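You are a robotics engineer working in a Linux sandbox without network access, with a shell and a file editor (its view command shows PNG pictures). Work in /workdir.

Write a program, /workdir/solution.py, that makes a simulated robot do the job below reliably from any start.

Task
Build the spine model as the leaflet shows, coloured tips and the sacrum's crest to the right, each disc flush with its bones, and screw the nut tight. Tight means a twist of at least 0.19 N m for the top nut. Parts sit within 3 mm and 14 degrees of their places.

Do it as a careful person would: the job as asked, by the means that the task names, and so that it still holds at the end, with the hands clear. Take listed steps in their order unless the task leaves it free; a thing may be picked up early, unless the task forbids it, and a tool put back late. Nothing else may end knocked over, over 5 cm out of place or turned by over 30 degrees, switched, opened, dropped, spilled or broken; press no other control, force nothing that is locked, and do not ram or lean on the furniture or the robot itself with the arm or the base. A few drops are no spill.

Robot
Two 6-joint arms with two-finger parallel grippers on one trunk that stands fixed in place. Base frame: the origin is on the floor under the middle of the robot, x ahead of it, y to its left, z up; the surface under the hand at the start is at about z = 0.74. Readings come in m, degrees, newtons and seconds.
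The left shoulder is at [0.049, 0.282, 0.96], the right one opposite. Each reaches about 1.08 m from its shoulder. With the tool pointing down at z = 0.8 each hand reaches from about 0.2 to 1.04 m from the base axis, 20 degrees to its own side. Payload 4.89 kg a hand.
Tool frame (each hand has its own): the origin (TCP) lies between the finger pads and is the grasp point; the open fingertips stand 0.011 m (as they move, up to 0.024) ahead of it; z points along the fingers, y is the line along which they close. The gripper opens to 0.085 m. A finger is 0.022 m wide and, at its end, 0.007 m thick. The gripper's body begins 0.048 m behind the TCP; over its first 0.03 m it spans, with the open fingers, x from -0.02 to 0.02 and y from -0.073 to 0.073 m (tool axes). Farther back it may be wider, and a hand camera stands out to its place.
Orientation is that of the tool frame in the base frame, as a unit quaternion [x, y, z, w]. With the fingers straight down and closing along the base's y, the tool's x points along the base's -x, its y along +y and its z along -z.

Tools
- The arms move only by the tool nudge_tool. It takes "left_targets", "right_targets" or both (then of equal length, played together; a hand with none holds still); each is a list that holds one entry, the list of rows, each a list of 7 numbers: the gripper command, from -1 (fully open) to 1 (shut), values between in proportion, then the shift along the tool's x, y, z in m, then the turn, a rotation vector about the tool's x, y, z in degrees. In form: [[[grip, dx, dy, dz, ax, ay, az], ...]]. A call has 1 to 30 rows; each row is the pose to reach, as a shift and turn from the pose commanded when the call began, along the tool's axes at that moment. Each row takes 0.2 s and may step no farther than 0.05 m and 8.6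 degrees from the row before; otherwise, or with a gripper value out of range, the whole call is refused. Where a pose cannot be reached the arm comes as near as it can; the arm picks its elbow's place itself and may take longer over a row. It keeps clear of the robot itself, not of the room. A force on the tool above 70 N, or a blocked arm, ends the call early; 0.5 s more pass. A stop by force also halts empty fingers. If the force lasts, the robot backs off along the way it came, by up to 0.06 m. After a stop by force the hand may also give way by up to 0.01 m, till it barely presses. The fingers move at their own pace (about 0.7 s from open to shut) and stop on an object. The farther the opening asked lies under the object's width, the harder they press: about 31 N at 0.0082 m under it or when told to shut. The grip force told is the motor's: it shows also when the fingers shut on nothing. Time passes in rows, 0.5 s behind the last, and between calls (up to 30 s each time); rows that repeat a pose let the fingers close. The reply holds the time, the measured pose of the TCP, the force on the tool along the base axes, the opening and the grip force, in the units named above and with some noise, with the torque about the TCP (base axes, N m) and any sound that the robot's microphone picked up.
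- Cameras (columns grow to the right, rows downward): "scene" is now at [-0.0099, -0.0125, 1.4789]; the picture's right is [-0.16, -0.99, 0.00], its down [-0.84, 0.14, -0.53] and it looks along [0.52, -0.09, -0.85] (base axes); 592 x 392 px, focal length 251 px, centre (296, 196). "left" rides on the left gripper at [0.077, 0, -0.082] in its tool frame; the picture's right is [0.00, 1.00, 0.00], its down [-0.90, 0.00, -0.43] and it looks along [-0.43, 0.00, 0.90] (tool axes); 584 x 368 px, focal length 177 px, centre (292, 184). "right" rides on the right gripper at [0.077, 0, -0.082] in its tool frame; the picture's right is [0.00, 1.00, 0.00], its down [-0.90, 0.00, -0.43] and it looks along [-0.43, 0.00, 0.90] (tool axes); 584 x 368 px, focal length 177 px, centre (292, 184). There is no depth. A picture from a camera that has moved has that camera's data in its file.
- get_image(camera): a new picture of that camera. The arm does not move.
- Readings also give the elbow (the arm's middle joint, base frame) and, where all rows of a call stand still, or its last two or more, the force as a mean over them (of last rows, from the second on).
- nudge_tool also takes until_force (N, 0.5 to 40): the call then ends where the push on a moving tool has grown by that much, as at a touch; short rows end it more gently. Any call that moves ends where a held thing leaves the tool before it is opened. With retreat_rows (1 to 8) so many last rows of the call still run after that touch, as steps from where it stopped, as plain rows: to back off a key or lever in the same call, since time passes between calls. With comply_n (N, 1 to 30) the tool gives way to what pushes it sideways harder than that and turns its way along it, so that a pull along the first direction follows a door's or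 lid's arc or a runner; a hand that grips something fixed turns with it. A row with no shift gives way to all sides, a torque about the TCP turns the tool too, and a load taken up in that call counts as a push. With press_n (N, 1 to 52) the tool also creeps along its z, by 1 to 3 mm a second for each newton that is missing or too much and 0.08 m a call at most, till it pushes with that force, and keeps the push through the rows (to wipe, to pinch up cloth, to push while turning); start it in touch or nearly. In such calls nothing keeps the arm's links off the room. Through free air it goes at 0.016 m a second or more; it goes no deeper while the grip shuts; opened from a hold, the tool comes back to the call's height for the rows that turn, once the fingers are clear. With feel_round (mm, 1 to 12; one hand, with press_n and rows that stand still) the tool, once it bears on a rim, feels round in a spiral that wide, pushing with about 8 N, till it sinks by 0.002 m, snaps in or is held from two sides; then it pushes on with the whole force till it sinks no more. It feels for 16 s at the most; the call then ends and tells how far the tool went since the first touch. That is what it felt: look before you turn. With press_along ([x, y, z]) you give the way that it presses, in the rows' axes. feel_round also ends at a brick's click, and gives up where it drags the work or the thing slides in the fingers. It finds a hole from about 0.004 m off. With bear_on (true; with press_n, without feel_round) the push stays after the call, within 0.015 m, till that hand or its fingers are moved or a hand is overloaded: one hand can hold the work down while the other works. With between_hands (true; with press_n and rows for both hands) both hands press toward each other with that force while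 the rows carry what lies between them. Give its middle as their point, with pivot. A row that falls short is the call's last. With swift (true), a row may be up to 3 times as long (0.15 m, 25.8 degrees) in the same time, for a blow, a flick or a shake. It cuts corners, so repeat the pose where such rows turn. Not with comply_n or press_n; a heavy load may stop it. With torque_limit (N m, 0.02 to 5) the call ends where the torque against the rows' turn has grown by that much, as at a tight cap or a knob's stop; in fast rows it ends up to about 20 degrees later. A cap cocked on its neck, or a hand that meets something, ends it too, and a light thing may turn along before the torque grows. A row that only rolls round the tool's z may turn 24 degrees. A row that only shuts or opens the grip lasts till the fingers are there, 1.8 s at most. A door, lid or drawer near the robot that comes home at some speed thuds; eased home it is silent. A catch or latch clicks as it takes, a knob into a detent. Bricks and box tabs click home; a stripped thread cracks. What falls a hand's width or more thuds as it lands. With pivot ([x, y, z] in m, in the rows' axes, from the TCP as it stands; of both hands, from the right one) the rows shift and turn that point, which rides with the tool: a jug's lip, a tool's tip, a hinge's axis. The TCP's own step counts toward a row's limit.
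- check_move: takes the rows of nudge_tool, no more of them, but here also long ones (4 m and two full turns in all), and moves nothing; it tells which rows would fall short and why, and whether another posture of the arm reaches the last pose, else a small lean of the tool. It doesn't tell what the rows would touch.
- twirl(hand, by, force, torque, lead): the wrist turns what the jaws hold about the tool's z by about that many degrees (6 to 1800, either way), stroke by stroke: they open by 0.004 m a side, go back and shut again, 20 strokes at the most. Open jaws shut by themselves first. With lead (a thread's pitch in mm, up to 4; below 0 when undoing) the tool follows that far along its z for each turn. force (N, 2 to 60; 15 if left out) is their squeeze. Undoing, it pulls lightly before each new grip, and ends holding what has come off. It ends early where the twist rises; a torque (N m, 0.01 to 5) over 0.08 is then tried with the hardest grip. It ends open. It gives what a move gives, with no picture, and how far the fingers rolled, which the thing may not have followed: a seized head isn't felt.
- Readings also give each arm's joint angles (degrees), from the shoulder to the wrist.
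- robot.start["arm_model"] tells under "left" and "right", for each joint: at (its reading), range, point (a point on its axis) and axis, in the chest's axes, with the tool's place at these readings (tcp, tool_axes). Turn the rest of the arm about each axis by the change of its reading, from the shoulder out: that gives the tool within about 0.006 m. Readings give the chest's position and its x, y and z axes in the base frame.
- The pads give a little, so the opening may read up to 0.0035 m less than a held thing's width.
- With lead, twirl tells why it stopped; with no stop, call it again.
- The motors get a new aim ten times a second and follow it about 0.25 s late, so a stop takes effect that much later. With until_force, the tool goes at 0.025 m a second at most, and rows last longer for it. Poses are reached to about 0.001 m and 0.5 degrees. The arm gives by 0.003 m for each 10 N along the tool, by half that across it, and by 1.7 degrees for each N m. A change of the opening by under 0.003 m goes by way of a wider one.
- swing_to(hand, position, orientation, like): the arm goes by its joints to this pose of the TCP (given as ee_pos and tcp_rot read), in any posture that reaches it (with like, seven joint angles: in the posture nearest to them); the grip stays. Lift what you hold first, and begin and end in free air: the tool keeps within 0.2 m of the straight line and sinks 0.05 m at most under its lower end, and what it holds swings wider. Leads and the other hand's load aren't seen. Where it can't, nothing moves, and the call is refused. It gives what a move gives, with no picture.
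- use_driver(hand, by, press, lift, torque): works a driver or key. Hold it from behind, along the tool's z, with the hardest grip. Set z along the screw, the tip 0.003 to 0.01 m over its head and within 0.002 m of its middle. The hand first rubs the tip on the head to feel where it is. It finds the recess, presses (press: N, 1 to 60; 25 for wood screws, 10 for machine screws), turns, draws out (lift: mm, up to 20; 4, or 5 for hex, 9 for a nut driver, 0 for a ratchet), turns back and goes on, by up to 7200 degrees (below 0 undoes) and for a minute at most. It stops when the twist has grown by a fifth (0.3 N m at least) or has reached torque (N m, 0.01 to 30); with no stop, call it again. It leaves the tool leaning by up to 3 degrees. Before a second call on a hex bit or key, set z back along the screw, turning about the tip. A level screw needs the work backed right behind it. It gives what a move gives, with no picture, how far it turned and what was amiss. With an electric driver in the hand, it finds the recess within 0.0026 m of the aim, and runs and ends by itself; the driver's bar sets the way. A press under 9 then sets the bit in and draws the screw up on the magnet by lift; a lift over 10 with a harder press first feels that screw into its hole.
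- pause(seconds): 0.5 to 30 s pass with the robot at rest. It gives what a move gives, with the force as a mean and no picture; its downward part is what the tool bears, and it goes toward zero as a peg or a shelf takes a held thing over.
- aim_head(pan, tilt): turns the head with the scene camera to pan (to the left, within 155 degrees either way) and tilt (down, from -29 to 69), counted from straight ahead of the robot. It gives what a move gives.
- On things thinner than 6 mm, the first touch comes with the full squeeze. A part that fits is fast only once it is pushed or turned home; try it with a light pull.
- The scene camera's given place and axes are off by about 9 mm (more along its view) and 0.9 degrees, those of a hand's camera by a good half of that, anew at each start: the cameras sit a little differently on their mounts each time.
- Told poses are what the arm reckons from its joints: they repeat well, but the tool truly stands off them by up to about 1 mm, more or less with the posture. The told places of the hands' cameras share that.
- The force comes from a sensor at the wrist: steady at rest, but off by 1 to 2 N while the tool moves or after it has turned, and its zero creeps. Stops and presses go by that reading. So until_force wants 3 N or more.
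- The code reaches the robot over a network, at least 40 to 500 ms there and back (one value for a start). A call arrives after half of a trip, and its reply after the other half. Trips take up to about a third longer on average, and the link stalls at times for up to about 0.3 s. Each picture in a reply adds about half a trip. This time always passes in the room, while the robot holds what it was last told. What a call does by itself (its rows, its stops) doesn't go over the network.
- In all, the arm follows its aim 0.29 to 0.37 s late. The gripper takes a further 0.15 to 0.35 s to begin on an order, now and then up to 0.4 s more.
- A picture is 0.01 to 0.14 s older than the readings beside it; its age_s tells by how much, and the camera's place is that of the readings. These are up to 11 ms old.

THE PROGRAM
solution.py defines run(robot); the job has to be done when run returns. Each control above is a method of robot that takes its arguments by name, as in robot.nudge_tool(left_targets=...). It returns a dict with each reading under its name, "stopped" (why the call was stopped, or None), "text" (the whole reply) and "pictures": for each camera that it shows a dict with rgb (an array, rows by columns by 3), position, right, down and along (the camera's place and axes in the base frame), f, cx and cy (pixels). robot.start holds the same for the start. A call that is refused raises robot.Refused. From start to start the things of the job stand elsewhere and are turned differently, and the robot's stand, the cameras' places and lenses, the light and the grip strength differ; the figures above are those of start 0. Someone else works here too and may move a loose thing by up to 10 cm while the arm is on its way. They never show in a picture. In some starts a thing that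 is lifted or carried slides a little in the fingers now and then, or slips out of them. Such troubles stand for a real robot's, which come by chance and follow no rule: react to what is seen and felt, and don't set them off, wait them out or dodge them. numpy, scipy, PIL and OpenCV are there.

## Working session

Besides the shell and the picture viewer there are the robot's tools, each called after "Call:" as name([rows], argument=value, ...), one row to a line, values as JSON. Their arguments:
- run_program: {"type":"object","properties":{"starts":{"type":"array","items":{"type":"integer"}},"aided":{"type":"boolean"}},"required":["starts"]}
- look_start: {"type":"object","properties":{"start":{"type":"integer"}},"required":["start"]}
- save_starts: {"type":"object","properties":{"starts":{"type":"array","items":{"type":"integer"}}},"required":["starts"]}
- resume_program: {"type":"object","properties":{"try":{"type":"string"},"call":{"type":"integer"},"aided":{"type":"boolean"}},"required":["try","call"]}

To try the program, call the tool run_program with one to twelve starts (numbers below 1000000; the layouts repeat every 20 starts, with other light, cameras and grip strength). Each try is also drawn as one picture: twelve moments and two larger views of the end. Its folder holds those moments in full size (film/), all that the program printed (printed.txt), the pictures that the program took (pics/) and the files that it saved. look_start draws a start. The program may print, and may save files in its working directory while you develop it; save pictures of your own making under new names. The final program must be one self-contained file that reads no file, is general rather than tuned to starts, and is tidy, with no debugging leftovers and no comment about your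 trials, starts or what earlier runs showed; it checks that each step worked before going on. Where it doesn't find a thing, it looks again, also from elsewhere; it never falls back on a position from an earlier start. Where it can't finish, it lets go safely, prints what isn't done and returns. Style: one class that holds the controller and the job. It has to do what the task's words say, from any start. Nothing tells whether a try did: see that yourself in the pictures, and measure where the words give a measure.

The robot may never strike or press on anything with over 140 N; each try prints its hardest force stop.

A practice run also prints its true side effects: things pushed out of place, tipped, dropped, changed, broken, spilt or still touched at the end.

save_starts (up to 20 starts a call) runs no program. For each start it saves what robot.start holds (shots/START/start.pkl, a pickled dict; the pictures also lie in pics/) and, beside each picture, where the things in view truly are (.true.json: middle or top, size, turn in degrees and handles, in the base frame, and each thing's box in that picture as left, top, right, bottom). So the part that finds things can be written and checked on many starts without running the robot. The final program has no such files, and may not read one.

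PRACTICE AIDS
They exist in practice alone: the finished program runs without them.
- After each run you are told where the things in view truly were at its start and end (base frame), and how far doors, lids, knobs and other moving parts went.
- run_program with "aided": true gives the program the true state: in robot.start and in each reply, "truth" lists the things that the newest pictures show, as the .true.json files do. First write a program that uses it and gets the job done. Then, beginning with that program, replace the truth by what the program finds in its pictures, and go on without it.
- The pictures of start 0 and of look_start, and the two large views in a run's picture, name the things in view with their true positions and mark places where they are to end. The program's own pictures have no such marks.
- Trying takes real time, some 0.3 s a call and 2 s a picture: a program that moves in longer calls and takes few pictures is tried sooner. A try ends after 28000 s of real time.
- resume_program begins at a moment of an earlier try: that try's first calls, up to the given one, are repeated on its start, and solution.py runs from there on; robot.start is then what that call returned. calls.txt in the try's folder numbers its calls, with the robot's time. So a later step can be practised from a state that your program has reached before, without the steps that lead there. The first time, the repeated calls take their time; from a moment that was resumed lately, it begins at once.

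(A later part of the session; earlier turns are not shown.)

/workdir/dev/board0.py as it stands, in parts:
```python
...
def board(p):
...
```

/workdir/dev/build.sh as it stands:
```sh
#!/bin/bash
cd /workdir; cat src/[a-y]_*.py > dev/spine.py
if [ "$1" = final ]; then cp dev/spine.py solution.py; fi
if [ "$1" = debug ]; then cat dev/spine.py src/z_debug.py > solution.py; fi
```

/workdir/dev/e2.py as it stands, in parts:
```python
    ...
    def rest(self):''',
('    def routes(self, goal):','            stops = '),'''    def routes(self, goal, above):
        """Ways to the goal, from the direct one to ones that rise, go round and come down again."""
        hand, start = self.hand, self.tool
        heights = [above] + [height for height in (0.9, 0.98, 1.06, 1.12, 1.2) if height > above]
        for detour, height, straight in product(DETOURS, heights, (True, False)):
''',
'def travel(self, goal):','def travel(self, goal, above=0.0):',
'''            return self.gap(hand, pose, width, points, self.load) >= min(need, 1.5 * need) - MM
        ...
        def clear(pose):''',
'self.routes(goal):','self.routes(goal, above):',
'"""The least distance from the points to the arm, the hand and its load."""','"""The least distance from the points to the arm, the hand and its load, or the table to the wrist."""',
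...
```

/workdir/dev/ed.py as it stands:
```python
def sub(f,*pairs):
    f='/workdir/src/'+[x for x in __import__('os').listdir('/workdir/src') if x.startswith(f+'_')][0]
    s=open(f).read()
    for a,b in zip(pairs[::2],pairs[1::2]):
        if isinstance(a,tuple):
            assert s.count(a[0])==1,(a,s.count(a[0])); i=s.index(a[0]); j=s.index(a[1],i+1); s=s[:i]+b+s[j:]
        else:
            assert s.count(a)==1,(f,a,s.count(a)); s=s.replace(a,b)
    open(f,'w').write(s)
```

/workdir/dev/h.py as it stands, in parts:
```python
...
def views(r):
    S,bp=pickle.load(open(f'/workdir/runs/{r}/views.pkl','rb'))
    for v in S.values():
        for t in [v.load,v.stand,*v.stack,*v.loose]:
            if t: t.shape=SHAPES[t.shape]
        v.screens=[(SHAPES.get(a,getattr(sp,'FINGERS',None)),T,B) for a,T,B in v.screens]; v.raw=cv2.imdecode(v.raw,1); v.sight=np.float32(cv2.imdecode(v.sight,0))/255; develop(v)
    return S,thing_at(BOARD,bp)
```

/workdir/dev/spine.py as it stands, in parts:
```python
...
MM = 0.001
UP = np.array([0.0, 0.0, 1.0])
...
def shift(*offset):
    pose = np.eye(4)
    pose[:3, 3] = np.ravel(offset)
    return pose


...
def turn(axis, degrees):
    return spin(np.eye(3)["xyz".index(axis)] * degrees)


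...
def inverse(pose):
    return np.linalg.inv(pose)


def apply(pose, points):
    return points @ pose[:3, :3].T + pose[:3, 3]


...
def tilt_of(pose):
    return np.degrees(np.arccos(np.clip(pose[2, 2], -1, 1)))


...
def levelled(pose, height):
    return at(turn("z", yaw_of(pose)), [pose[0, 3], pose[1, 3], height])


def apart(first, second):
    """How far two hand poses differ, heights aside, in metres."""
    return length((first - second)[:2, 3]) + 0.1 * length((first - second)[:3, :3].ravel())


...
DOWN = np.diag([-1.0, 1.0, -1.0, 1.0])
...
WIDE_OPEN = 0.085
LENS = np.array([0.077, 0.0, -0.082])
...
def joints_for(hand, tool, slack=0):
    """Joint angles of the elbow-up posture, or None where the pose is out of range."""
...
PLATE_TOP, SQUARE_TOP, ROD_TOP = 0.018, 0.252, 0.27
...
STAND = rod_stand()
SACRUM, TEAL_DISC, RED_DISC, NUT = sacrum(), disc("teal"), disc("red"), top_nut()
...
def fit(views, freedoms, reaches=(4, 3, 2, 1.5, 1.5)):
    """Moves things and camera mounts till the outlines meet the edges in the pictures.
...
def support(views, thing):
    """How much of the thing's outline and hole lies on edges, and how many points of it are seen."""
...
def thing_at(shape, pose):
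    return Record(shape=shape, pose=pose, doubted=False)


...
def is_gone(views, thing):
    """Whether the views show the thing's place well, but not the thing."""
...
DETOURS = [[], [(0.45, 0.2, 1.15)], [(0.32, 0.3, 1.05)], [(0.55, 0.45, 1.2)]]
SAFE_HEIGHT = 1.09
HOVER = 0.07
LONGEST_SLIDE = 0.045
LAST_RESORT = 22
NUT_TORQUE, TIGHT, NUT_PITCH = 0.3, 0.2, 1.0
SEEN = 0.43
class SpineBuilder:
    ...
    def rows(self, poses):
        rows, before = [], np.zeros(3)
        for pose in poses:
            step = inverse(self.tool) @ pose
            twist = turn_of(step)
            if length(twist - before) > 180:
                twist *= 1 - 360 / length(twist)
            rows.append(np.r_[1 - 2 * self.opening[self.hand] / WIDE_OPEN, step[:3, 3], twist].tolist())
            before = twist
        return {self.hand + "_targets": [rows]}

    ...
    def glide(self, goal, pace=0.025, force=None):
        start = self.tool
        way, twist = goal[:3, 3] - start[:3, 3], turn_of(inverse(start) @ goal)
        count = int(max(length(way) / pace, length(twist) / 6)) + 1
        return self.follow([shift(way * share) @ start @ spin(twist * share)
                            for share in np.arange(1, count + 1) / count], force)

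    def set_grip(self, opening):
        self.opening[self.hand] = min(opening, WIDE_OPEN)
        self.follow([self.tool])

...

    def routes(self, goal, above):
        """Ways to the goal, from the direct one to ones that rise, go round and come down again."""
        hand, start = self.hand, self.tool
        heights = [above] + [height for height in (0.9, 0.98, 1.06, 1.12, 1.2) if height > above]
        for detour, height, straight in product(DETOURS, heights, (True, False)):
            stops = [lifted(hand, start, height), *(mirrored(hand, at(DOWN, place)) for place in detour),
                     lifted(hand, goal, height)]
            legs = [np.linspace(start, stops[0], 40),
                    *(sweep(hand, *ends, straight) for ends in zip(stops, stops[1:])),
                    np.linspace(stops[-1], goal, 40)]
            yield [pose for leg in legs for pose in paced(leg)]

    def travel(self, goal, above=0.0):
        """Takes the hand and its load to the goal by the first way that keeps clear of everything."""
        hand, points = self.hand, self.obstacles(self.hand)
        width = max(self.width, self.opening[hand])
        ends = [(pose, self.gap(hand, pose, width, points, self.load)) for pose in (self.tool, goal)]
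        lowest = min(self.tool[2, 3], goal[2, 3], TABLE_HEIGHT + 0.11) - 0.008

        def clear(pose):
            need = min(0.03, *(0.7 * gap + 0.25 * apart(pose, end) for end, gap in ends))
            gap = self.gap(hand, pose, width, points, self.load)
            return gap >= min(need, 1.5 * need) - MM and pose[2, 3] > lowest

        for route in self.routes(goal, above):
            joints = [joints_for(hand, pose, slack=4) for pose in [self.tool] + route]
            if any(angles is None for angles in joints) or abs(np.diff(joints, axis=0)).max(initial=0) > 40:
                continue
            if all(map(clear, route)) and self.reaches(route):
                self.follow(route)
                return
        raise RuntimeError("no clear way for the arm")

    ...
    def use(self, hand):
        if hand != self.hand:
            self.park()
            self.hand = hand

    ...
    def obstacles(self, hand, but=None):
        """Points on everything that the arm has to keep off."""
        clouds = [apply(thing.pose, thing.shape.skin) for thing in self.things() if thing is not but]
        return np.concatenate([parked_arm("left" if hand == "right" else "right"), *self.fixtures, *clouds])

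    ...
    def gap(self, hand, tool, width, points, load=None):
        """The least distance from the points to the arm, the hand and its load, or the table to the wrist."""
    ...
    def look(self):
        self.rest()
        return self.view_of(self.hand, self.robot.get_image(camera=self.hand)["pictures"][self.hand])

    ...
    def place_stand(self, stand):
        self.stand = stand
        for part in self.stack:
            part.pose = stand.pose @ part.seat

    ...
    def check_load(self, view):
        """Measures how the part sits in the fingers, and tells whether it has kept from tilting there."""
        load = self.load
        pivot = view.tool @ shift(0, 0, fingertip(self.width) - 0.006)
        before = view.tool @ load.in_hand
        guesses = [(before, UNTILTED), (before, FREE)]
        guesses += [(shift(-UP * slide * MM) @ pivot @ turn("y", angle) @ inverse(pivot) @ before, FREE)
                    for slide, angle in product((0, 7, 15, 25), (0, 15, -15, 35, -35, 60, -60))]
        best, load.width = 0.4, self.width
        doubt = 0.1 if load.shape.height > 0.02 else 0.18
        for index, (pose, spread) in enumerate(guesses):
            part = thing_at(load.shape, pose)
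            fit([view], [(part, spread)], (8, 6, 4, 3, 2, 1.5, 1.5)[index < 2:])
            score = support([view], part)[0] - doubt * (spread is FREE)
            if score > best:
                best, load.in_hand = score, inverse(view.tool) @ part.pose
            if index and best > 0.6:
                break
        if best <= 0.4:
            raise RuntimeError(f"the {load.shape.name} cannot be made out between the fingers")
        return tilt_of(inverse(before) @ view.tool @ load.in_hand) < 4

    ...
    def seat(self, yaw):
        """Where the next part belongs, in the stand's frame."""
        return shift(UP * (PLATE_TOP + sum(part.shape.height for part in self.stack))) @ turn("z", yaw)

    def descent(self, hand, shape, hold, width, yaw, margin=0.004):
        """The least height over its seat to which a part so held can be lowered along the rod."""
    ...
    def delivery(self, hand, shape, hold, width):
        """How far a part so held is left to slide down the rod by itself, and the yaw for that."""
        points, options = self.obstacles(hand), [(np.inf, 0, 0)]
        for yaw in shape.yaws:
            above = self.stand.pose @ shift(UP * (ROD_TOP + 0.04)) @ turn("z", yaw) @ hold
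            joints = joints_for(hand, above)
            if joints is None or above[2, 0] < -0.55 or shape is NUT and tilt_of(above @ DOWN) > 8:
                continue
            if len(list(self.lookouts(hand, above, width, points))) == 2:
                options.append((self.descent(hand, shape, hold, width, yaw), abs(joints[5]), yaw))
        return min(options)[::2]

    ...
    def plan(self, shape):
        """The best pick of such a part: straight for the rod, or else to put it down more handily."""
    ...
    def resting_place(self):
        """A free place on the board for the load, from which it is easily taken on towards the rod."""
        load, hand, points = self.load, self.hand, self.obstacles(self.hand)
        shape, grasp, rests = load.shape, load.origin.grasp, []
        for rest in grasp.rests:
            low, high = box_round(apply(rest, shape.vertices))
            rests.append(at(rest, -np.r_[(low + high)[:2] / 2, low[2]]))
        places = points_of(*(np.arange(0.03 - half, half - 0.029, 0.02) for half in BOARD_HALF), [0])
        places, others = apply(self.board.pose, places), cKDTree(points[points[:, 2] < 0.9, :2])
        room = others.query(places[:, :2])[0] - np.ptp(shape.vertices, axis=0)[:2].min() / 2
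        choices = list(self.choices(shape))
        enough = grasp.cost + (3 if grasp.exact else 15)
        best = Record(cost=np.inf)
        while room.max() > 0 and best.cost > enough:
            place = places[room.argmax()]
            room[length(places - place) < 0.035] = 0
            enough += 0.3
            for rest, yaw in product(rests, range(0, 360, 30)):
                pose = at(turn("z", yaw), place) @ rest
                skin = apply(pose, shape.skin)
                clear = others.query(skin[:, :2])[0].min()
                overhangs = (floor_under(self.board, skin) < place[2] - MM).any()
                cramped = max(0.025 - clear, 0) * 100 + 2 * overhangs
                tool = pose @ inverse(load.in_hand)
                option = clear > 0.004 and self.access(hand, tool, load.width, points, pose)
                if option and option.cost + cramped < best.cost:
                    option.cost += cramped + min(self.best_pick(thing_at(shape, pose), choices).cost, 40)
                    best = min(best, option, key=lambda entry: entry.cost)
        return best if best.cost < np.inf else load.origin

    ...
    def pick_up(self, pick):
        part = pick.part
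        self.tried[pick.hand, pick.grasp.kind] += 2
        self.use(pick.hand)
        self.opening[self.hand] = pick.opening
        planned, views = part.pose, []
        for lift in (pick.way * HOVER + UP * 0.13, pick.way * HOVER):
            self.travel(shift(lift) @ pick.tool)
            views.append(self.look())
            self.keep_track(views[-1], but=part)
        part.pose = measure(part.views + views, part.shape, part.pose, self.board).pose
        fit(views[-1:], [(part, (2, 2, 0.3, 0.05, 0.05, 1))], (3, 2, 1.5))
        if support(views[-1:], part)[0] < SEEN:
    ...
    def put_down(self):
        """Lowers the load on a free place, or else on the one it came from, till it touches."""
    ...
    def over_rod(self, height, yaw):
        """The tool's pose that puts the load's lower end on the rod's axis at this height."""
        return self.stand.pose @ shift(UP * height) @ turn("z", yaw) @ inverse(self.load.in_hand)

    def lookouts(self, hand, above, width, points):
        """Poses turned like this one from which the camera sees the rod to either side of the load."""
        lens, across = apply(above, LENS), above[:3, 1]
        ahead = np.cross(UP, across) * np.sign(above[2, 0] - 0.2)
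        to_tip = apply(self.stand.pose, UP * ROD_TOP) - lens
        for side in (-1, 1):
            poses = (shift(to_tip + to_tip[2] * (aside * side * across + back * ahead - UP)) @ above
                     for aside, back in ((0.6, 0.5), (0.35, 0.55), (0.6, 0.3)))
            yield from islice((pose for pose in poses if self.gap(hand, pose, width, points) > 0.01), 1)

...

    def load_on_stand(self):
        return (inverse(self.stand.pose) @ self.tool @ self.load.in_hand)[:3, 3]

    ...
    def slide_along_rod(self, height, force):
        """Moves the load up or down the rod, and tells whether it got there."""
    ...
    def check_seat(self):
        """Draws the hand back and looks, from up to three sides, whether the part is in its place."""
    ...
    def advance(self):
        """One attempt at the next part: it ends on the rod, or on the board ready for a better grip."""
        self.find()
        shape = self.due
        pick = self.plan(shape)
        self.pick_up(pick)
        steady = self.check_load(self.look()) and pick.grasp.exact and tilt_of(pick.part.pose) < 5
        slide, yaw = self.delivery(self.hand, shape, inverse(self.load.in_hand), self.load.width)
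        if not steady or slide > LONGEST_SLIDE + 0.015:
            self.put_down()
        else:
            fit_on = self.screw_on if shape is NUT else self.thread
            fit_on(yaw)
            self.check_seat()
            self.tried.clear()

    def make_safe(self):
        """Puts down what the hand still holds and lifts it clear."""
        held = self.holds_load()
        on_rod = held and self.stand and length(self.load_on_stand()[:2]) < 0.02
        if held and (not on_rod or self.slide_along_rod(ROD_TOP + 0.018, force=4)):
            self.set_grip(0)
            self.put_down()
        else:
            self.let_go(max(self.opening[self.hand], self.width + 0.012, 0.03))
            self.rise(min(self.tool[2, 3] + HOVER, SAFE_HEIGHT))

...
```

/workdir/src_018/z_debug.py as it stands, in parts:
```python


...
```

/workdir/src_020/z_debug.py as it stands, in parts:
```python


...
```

```bash
cd /workdir && cp -r src src_023 && cd dev && cat > e14.py <<'EOF'
from ed import sub
sub('e',
'''        rows, before = [], np.zeros(3)
        for pose in poses:''','''        rows, before, shut = [], np.zeros(3), max(1 - 2 * self.opening[self.hand] / WIDE_OPEN, -1)
        for pose in poses:''',
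'np.r_[1 - 2 * self.opening[self.hand] / WIDE_OPEN, step','np.r_[shut, step',
'self.opening[self.hand] = min(opening, WIDE_OPEN)','self.opening[self.hand] = opening',
('    def routes(self, goal, above):','            stops = '),'''    def routes(self, goal):
        """Ways to the goal, from the direct one to ones that rise, go round and come down again."""
        hand, start = self.hand, self.tool
        for detour, height, straight in product(DETOURS, (0, 0.9, 0.98, 1.06, 1.12, 1.2), (True, False)):
''',
'def travel(self, goal, above=0.0):','def travel(self, goal):',
'self.routes(goal, above)','self.routes(goal)',
'''        load = self.load
        pivot = view.tool @''','''        load = self.load
        pivot = view.tool @''',
('    def lookouts(self','    def load_on_stand'),'''    def lookouts(self, hand, above, width, side):
        """Poses turned like this one from which the camera sees the rod to one side of a load."""
        lens, across, points = apply(above, LENS), above[:3, 1], self.obstacles(hand)
        ahead = np.cross(UP, across) * np.sign(above[2, 0] - 0.2)
        to_tip = apply(self.stand.pose, UP * ROD_TOP) - lens
        for aside, back in ((0.6, 0.5), (0.35, 0.65), (0.6, 0.3), (0.8, 0.15)):
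            pose = shift(to_tip + to_tip[2] * (aside * side * across + back * ahead - UP)) @ above
            if self.gap(hand, pose, width, points) > 0.01:
                yield pose

    def measure_rod(self, hold, width, yaw):
        """Measures the rod from two sides, with the empty hand turned as it will bring the part."""
        above = self.stand.pose @ shift(UP * OVER_TIP) @ turn("z", yaw) @ hold
        poses = [pose for side in (-1, 1) for pose in islice(self.lookouts(self.hand, above, width, side), 1)]
        views, self.opening[self.hand] = [], width
        for pose in sorted(poses, key=lambda pose: apart(pose, self.tool)):
            self.travel(pose)
            views.append(self.look())
        stand = thing_at(STAND, self.stand.pose)
        fit(views, [(stand, (3, 3, 0.1, 0.1, 0.1, 0.5))], (6, 4, 3, 2, 1.5, 1.5))
        if support(views, stand)[0] < SEEN:
            self.lose_stand()
        stand.pose = levelled(stand.pose @ shift(UP * SQUARE_TOP), self.stand.pose[2, 3])
        self.place_stand(stand)

    def lose_stand(self):
        self.stand = None
        raise RuntimeError("the stand is not where it was")

    def inspect(self, yaw):
        """Looks at stand and load, and returns the height on the rod to which the hand can take it."""
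        load, view = self.load, self.look()
        if is_gone([view], self.stand):
            self.lose_stand()
        steady = self.check_load(view)
        slide = self.descent(self.hand, load.shape, inverse(load.in_hand), load.width, yaw, 0.003)
        if not steady or slide > LONGEST_SLIDE + 0.015:
            raise RuntimeError(f"the {load.shape.name} has shifted in the fingers")
        return self.seat(yaw)[2, 3] + max(slide, 1.5 * MM)

    def line_up(self, yaw):
        """Brings the load just over the rod's tip, by way of a last look from beside it, over the board."""
        self.inspect(yaw)
        above, to_board = self.over_rod(OVER_TIP, yaw), inverse(self.board.pose)
        poses = [pose for side in (-1, 1) for pose in self.lookouts(self.hand, above, self.width, side)]
        self.travel(min(poses, default=above,
                        key=lambda pose: abs((to_board @ pose)[0, 3]) + 0.3 * apart(pose, self.tool)))
        lowest = self.inspect(yaw)
        self.glide(self.over_rod(OVER_TIP, yaw))
        self.glide(self.over_rod(ROD_TOP + 0.004, yaw), 0.003, force=4)
        return lowest

''',
('        points, options = self.obstacles(hand), [(np.inf, 0, 0)]','        return min(options)[::2]'),'''        options = [(np.inf, 0, 0)]
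        for yaw in shape.yaws:
            above = self.stand.pose @ shift(UP * (ROD_TOP + 0.04)) @ turn("z", yaw) @ hold
            joints = joints_for(hand, above)
            if joints is None or above[2, 0] < -0.55 or shape is NUT and tilt_of(above @ DOWN) > 8:
                continue
            if all(next(self.lookouts(hand, above, width, side), None) is not None for side in (-1, 1)):
                options.append((self.descent(hand, shape, hold, width, yaw), abs(joints[5]), yaw))
''',
'''            enough += 0.3
''','''            enough += 0.3
            ahead, aside, _ = apply(inverse(self.board.pose), place)
            near_edge = 30 * max(-ahead - 0.08, abs(aside) - 0.22, 0)
''',
'* 100 + 2 * overhangs','* 100 + 2 * overhangs + near_edge',
('        shape = self.due\n        pick = self.plan','    def make_safe'),'''        pick = self.plan(self.due)
        hold, width = inverse(pick.part.pose) @ pick.tool, pick.grasp.width
        slide, yaw = self.delivery(pick.hand, self.due, hold, width)
        self.tried[pick.hand, pick.grasp.kind] += 2
        self.use(pick.hand)
        if pick.grasp.exact and tilt_of(pick.part.pose) < 5 and slide <= LONGEST_SLIDE + 0.015:
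            self.measure_rod(hold, width, yaw)
            self.pick_up(pick)
            fit_on = self.screw_on if self.due is NUT else self.thread
            fit_on(yaw)
            self.check_seat()
            self.tried.clear()
        else:
            self.pick_up(pick)
            self.check_load(self.look())
            self.put_down()

''',
'''        self.tried[pick.hand, pick.grasp.kind] += 2
        self.use(pick.hand)
        self.opening[self.hand] = pick.opening''','''        self.opening[self.hand] = pick.opening''',
'self.slide_along_rod(ROD_TOP + 0.018, force=4)','self.slide_along_rod(OVER_TIP, force=4)',
'HOVER = 0.07\n','HOVER = 0.07\nOVER_TIP = ROD_TOP + 0.018\n',
)
EOF
python e14.py && ./build.sh debug && cat mock.py | head -150
```

```text
from h import *
import colorsys,traceback
LAY=pickle.load(open('/workdir/dev/lay.pkl','rb')); SH={x.name:x for x in LEAFLET+[STAND]}
COL={k:tuple(255*c for c in colorsys.hsv_to_rgb(h/360,s,v)) for k,(h,s,v) in dict(mat=(150,.145,.4),teal=(188,.42,.55),bone=(44,.19,.65),brass=(44,.75,.55),red=(3,.65,.6),orange=(27,.7,.6),yellow=(51,.7,.7),green=(131,.5,.6),blue=(220,.65,.55),white=(0,0,.7),any=(0,0,.25),hole=(0,0,.05)).items()}
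class Mock:
    class Refused(Exception): pass
    def __init__(s,lay,seed=0,jig=0):
        s.rng=np.random.default_rng(seed); out,s.leaf=LAY[lay]; s.th=[thing_at(SH[n],T.copy()) for n,T in out]
        s.stand=[t for t in s.th if t.shape is STAND][0]; s.board=shift(s.stand.pose[:3,3]+[.02,-.012,0])
        need=list(LEAFLET)
        for t in s.th:
            if t.shape in need: need.remove(t.shape)
        for sh in need: t=thing_at(sh,np.eye(4)); s.scatter(t); s.th.append(t)
        if jig:
            for t in s.th:
                if t is not s.stand: s.scatter(t)
        s.T={h:at(DOWN,[.55,.3*k,1.05]) for h,k in SIDES.items()}; s.w=dict.fromkeys(SIDES,.085); s.t=0; s.held=None; s.top=PLATE_TOP; s.log=[]; s.npic=s.ncall=0
        s.dots=np.c_[np.zeros(900),s.rng.uniform(-.2,.2,900),s.rng.uniform(0,.29,900)]; s.start=s.state(); s.hook=None
    def scatter(s,t,rest=np.eye(4)):
        P=cKDTree(np.concatenate([apply(o.pose,o.shape.skin) for o in s.th if o is not t])[:,:2])
        while 1:
            t.pose=s.board@shift(s.rng.uniform(-.16,.16),s.rng.uniform(-.29,.29),-apply(rest,t.shape.vertices)[:,2].min())@turn('z',s.rng.uniform(0,360))@rest
            if P.query(apply(t.pose,t.shape.skin)[:,:2])[0].min()>.008: return
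    def state(s,stop=None):
        s.ncall+=1; s.t+=.3; d=dict(stopped=stop,text='',t=s.t,heard=None)
        for h in SIDES: d.update({h+'_ee_pos':s.T[h][:3,3],h+'_tcp_rot':Rotation.from_matrix(s.T[h][:3,:3]).as_quat(),h+'_grip_width':s.w[h],h+'_joint angles':np.insert(joints_for(h,s.T[h],5),2,0),h+'_ft_force':[0,0,0],h+'_moment':[0,0,0]})
        return d
    def pause(s,seconds): s.t+=seconds; return s.state()
    def check_move(s,**k): s.t+=.3; return dict(text='ok')
    def aim_head(s,**k): return s.state()
    def twirl(s,hand,**k):
        s.grip(hand,.034); s.t+=100; d=s.state('the twist at the wrist rose to the torque asked for'); d['fingers rolled']=0; return d
    def grip(s,h,w):
        if s.held and s.held[0]==h:
            if w>s.w[h]:
                t=s.held[1]; s.held=None; r=inverse(s.stand.pose)@t.pose; s.w[h]=w
                if length(r[:2,3])<.004:
                    s.log.append('%s%s:%.0f/%.0f'%(h[0].upper(),t.shape.name[:3],tilt_of(s.T[h]@DOWN),(r[2,3]-s.top)*1000)); t.pose=s.stand.pose@shift(0,0,s.top)@turn('z',90*round(yaw_of(r)/90)); s.top+=t.shape.height
                else: s.log.append('(put)')
            return
        if w<s.w[h]:
            for t in s.th:
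                q=apply(inverse(s.T[h])@t.pose,np.r_[t.shape.skin,t.shape.vertices]); q=q[(abs(q[:,0])<.011)&(q[:,2]<.021)&(q[:,2]>-.015)&(abs(q[:,1])<s.w[h]/2)]
                if len(q) and np.ptp(q[:,1])>w: s.w[h]=np.ptp(q[:,1]); s.held=[h,t,inverse(s.T[h])@t.pose]; return
        s.w[h]=w
    def nudge_tool(s,until_force=None,**k):
        (key,[rows]),=[(a,b) for a,b in k.items() if 'targets' in a]; h=key.split('_')[0]; T0=s.T[h]; prev=np.zeros(6); assert len(rows)<=30
        for r in np.array(rows):
            if length(r[1:4]-prev[:3])>.05 or length(turn_of(inverse(spin(prev[3:]))@spin(r[4:])))>(24 if abs(r[4:6]).max()<1e-6 else 8.6) or abs(r[0])>1: raise AssertionError(('row',r,prev))
            prev=r[1:]; s.T[h]=T0@at(spin(r[4:]),r[1:4]); s.t+=.2; assert joints_for(h,s.T[h],5) is not None
            if s.held and s.held[0]==h: s.held[1].pose=s.T[h]@s.held[2]
            s.grip(h,(1-r[0])*.0425)
            if until_force and s.held and s.held[0]==h:
                q=(inverse(s.stand.pose)@s.held[1].pose)[:3,3]
                if .002<length(q[:2])<.02 and .26<q[2]<.27: return s.state('touch')
            if s.hook and s.hook(s,h): return s.state('left the tool')
        s.t+=.5; return s.state()
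    def get_image(s,camera):
        s.npic+=1; s.t+=.5
        if camera=='scene': T=shift(0,0,1.48); T[:3,:3]=np.array([[0,-1,0],[-.83,0,-.558],[.558,0,-.83]]).T; f=251
        else: C=shift(LENS); C[:3,:3]=np.array([[0,1,0],[-.9029,0,-.43],[-.43,0,.9029]]).T; T=s.T[camera]@C; f=177
        K=2; im=np.full((368*K,584*K,3),170,np.uint8); Ti=inverse(T)
        def pr(P): Q=apply(Ti,P); Q=Q[Q[:,2]>.01]; return np.int32(((Q[:,:2]/Q[:,2:]*f+[292,184])*K-.5)*16)
        def poly(P,c):
            u=pr(P)
            if len(u)>2: cv2.fillConvexPoly(im,cv2.convexHull(u),c,shift=4)
        poly(apply(s.board,BOARD.vertices),COL['mat'])
        for u in pr(apply(s.leaf,s.dots)): cv2.circle(im,u,50,(60,60,60),-1,shift=4)
        D=[]
        for t in s.th:
            P=apply(t.pose,t.shape.vertices); d0=length(P.mean(0)-T[:3,3])
            for p in sum(t.shape.layers,[]): D.append((9 if p.colour=='white' else length(P[p.index]-T[:3,3]).max() if t is s.stand else d0+.001*length(P[p.index].mean(0)-T[:3,3]),P[p.index],COL[p.colour]))
            for p in t.shape.marks:
                a,b,c=P[p.index[:3]]
                if np.cross(b-a,c-a)@(T[:3,3]-a)>0: D.append((8 if t is s.stand else d0,P[p.index],COL[p.colour]))
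        for _,P,c in sorted(D,key=lambda d:-d[0]): poly(P,c)
        im=cv2.GaussianBlur(cv2.resize(im,(584,368),interpolation=cv2.INTER_AREA),(0,0),.5)
        return dict(pictures={camera:dict(rgb=im,position=T[:3,3],right=T[:3,0],down=T[:3,1],along=T[:3,2],f=f,cx=292,cy=184)})
if __name__=='__main__':
    for lay in map(int,sys.argv[1:]):
        m=Mock(lay%20,lay,lay>=20); t0=time.time(); print('---',lay)
        try: sp.run(m)
        except Exception: print([(f.name,f.lineno) for f in traceback.extract_tb(sys.exc_info()[2])][-6:],repr(sys.exc_info()[1]))
        print(*m.log,'| sim %.0f cpu %.0f pics %d calls %d'%(m.t,time.time()-t0,m.npic,m.ncall),flush=True)
```

```bash
cd /workdir/dev && export OMP_NUM_THREADS=1 && (timeout 550 python mock.py 0 5 > /tmp/m1.txt 2>&1 & timeout 550 python mock.py 21 9 > /tmp/m2.txt 2>&1; wait); cat /tmp/m1.txt /tmp/m2.txt; awk 'length>110{print FILENAME": "FNR}' ../src/[a-e]*.py
```

```text
--- 0
The spine model is built and its nut is tight.
Rsac:48/1 Rtea:48/1 Rred:48/1 Rred:48/0 Rora:51/1 Rtea:48/1 Ryel:25/1 Ltea:48/0 Lgre:48/1 Ltea:48/1 Rblu:25/1 (put) Rtop:0/3 | sim 924 cpu 60 pics 101 calls 401
--- 5
The spine model is built and its nut is tight.
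Lsac:48/1 Ltea:48/1 Rred:51/1 Rred:48/0 Rora:48/1 Rtea:48/0 Ryel:48/1 Ltea:48/1 Lgre:48/1 (put) Ltea:48/1 Rblu:48/1 Rtop:0/4 | sim 928 cpu 62 pics 101 calls 398
--- 21
Trying again: the fingers have not shut to the teal disc's width.
The spine model is built and its nut is tight.
Lsac:48/1 Ltea:48/0 Rred:51/1 Rred:48/0 Lora:25/17 Rtea:48/1 Ryel:51/1 Rtea:48/1 Rgre:0/6 (put) Rtea:25/1 Lblu:48/1 Rtop:0/3 | sim 1030 cpu 55 pics 113 calls 436
--- 9
The spine model is built and its nut is tight.
Rsac:48/1 Rtea:48/0 Rred:51/1 Rred:48/0 Lora:25/17 Rtea:48/5 Ryel:25/1 Rtea:0/15 (put) Lgre:48/1 (put) Ltea:48/0 Rblu:25/1 Rtop:0/4 | sim 975 cpu 61 pics 105 calls 420
```

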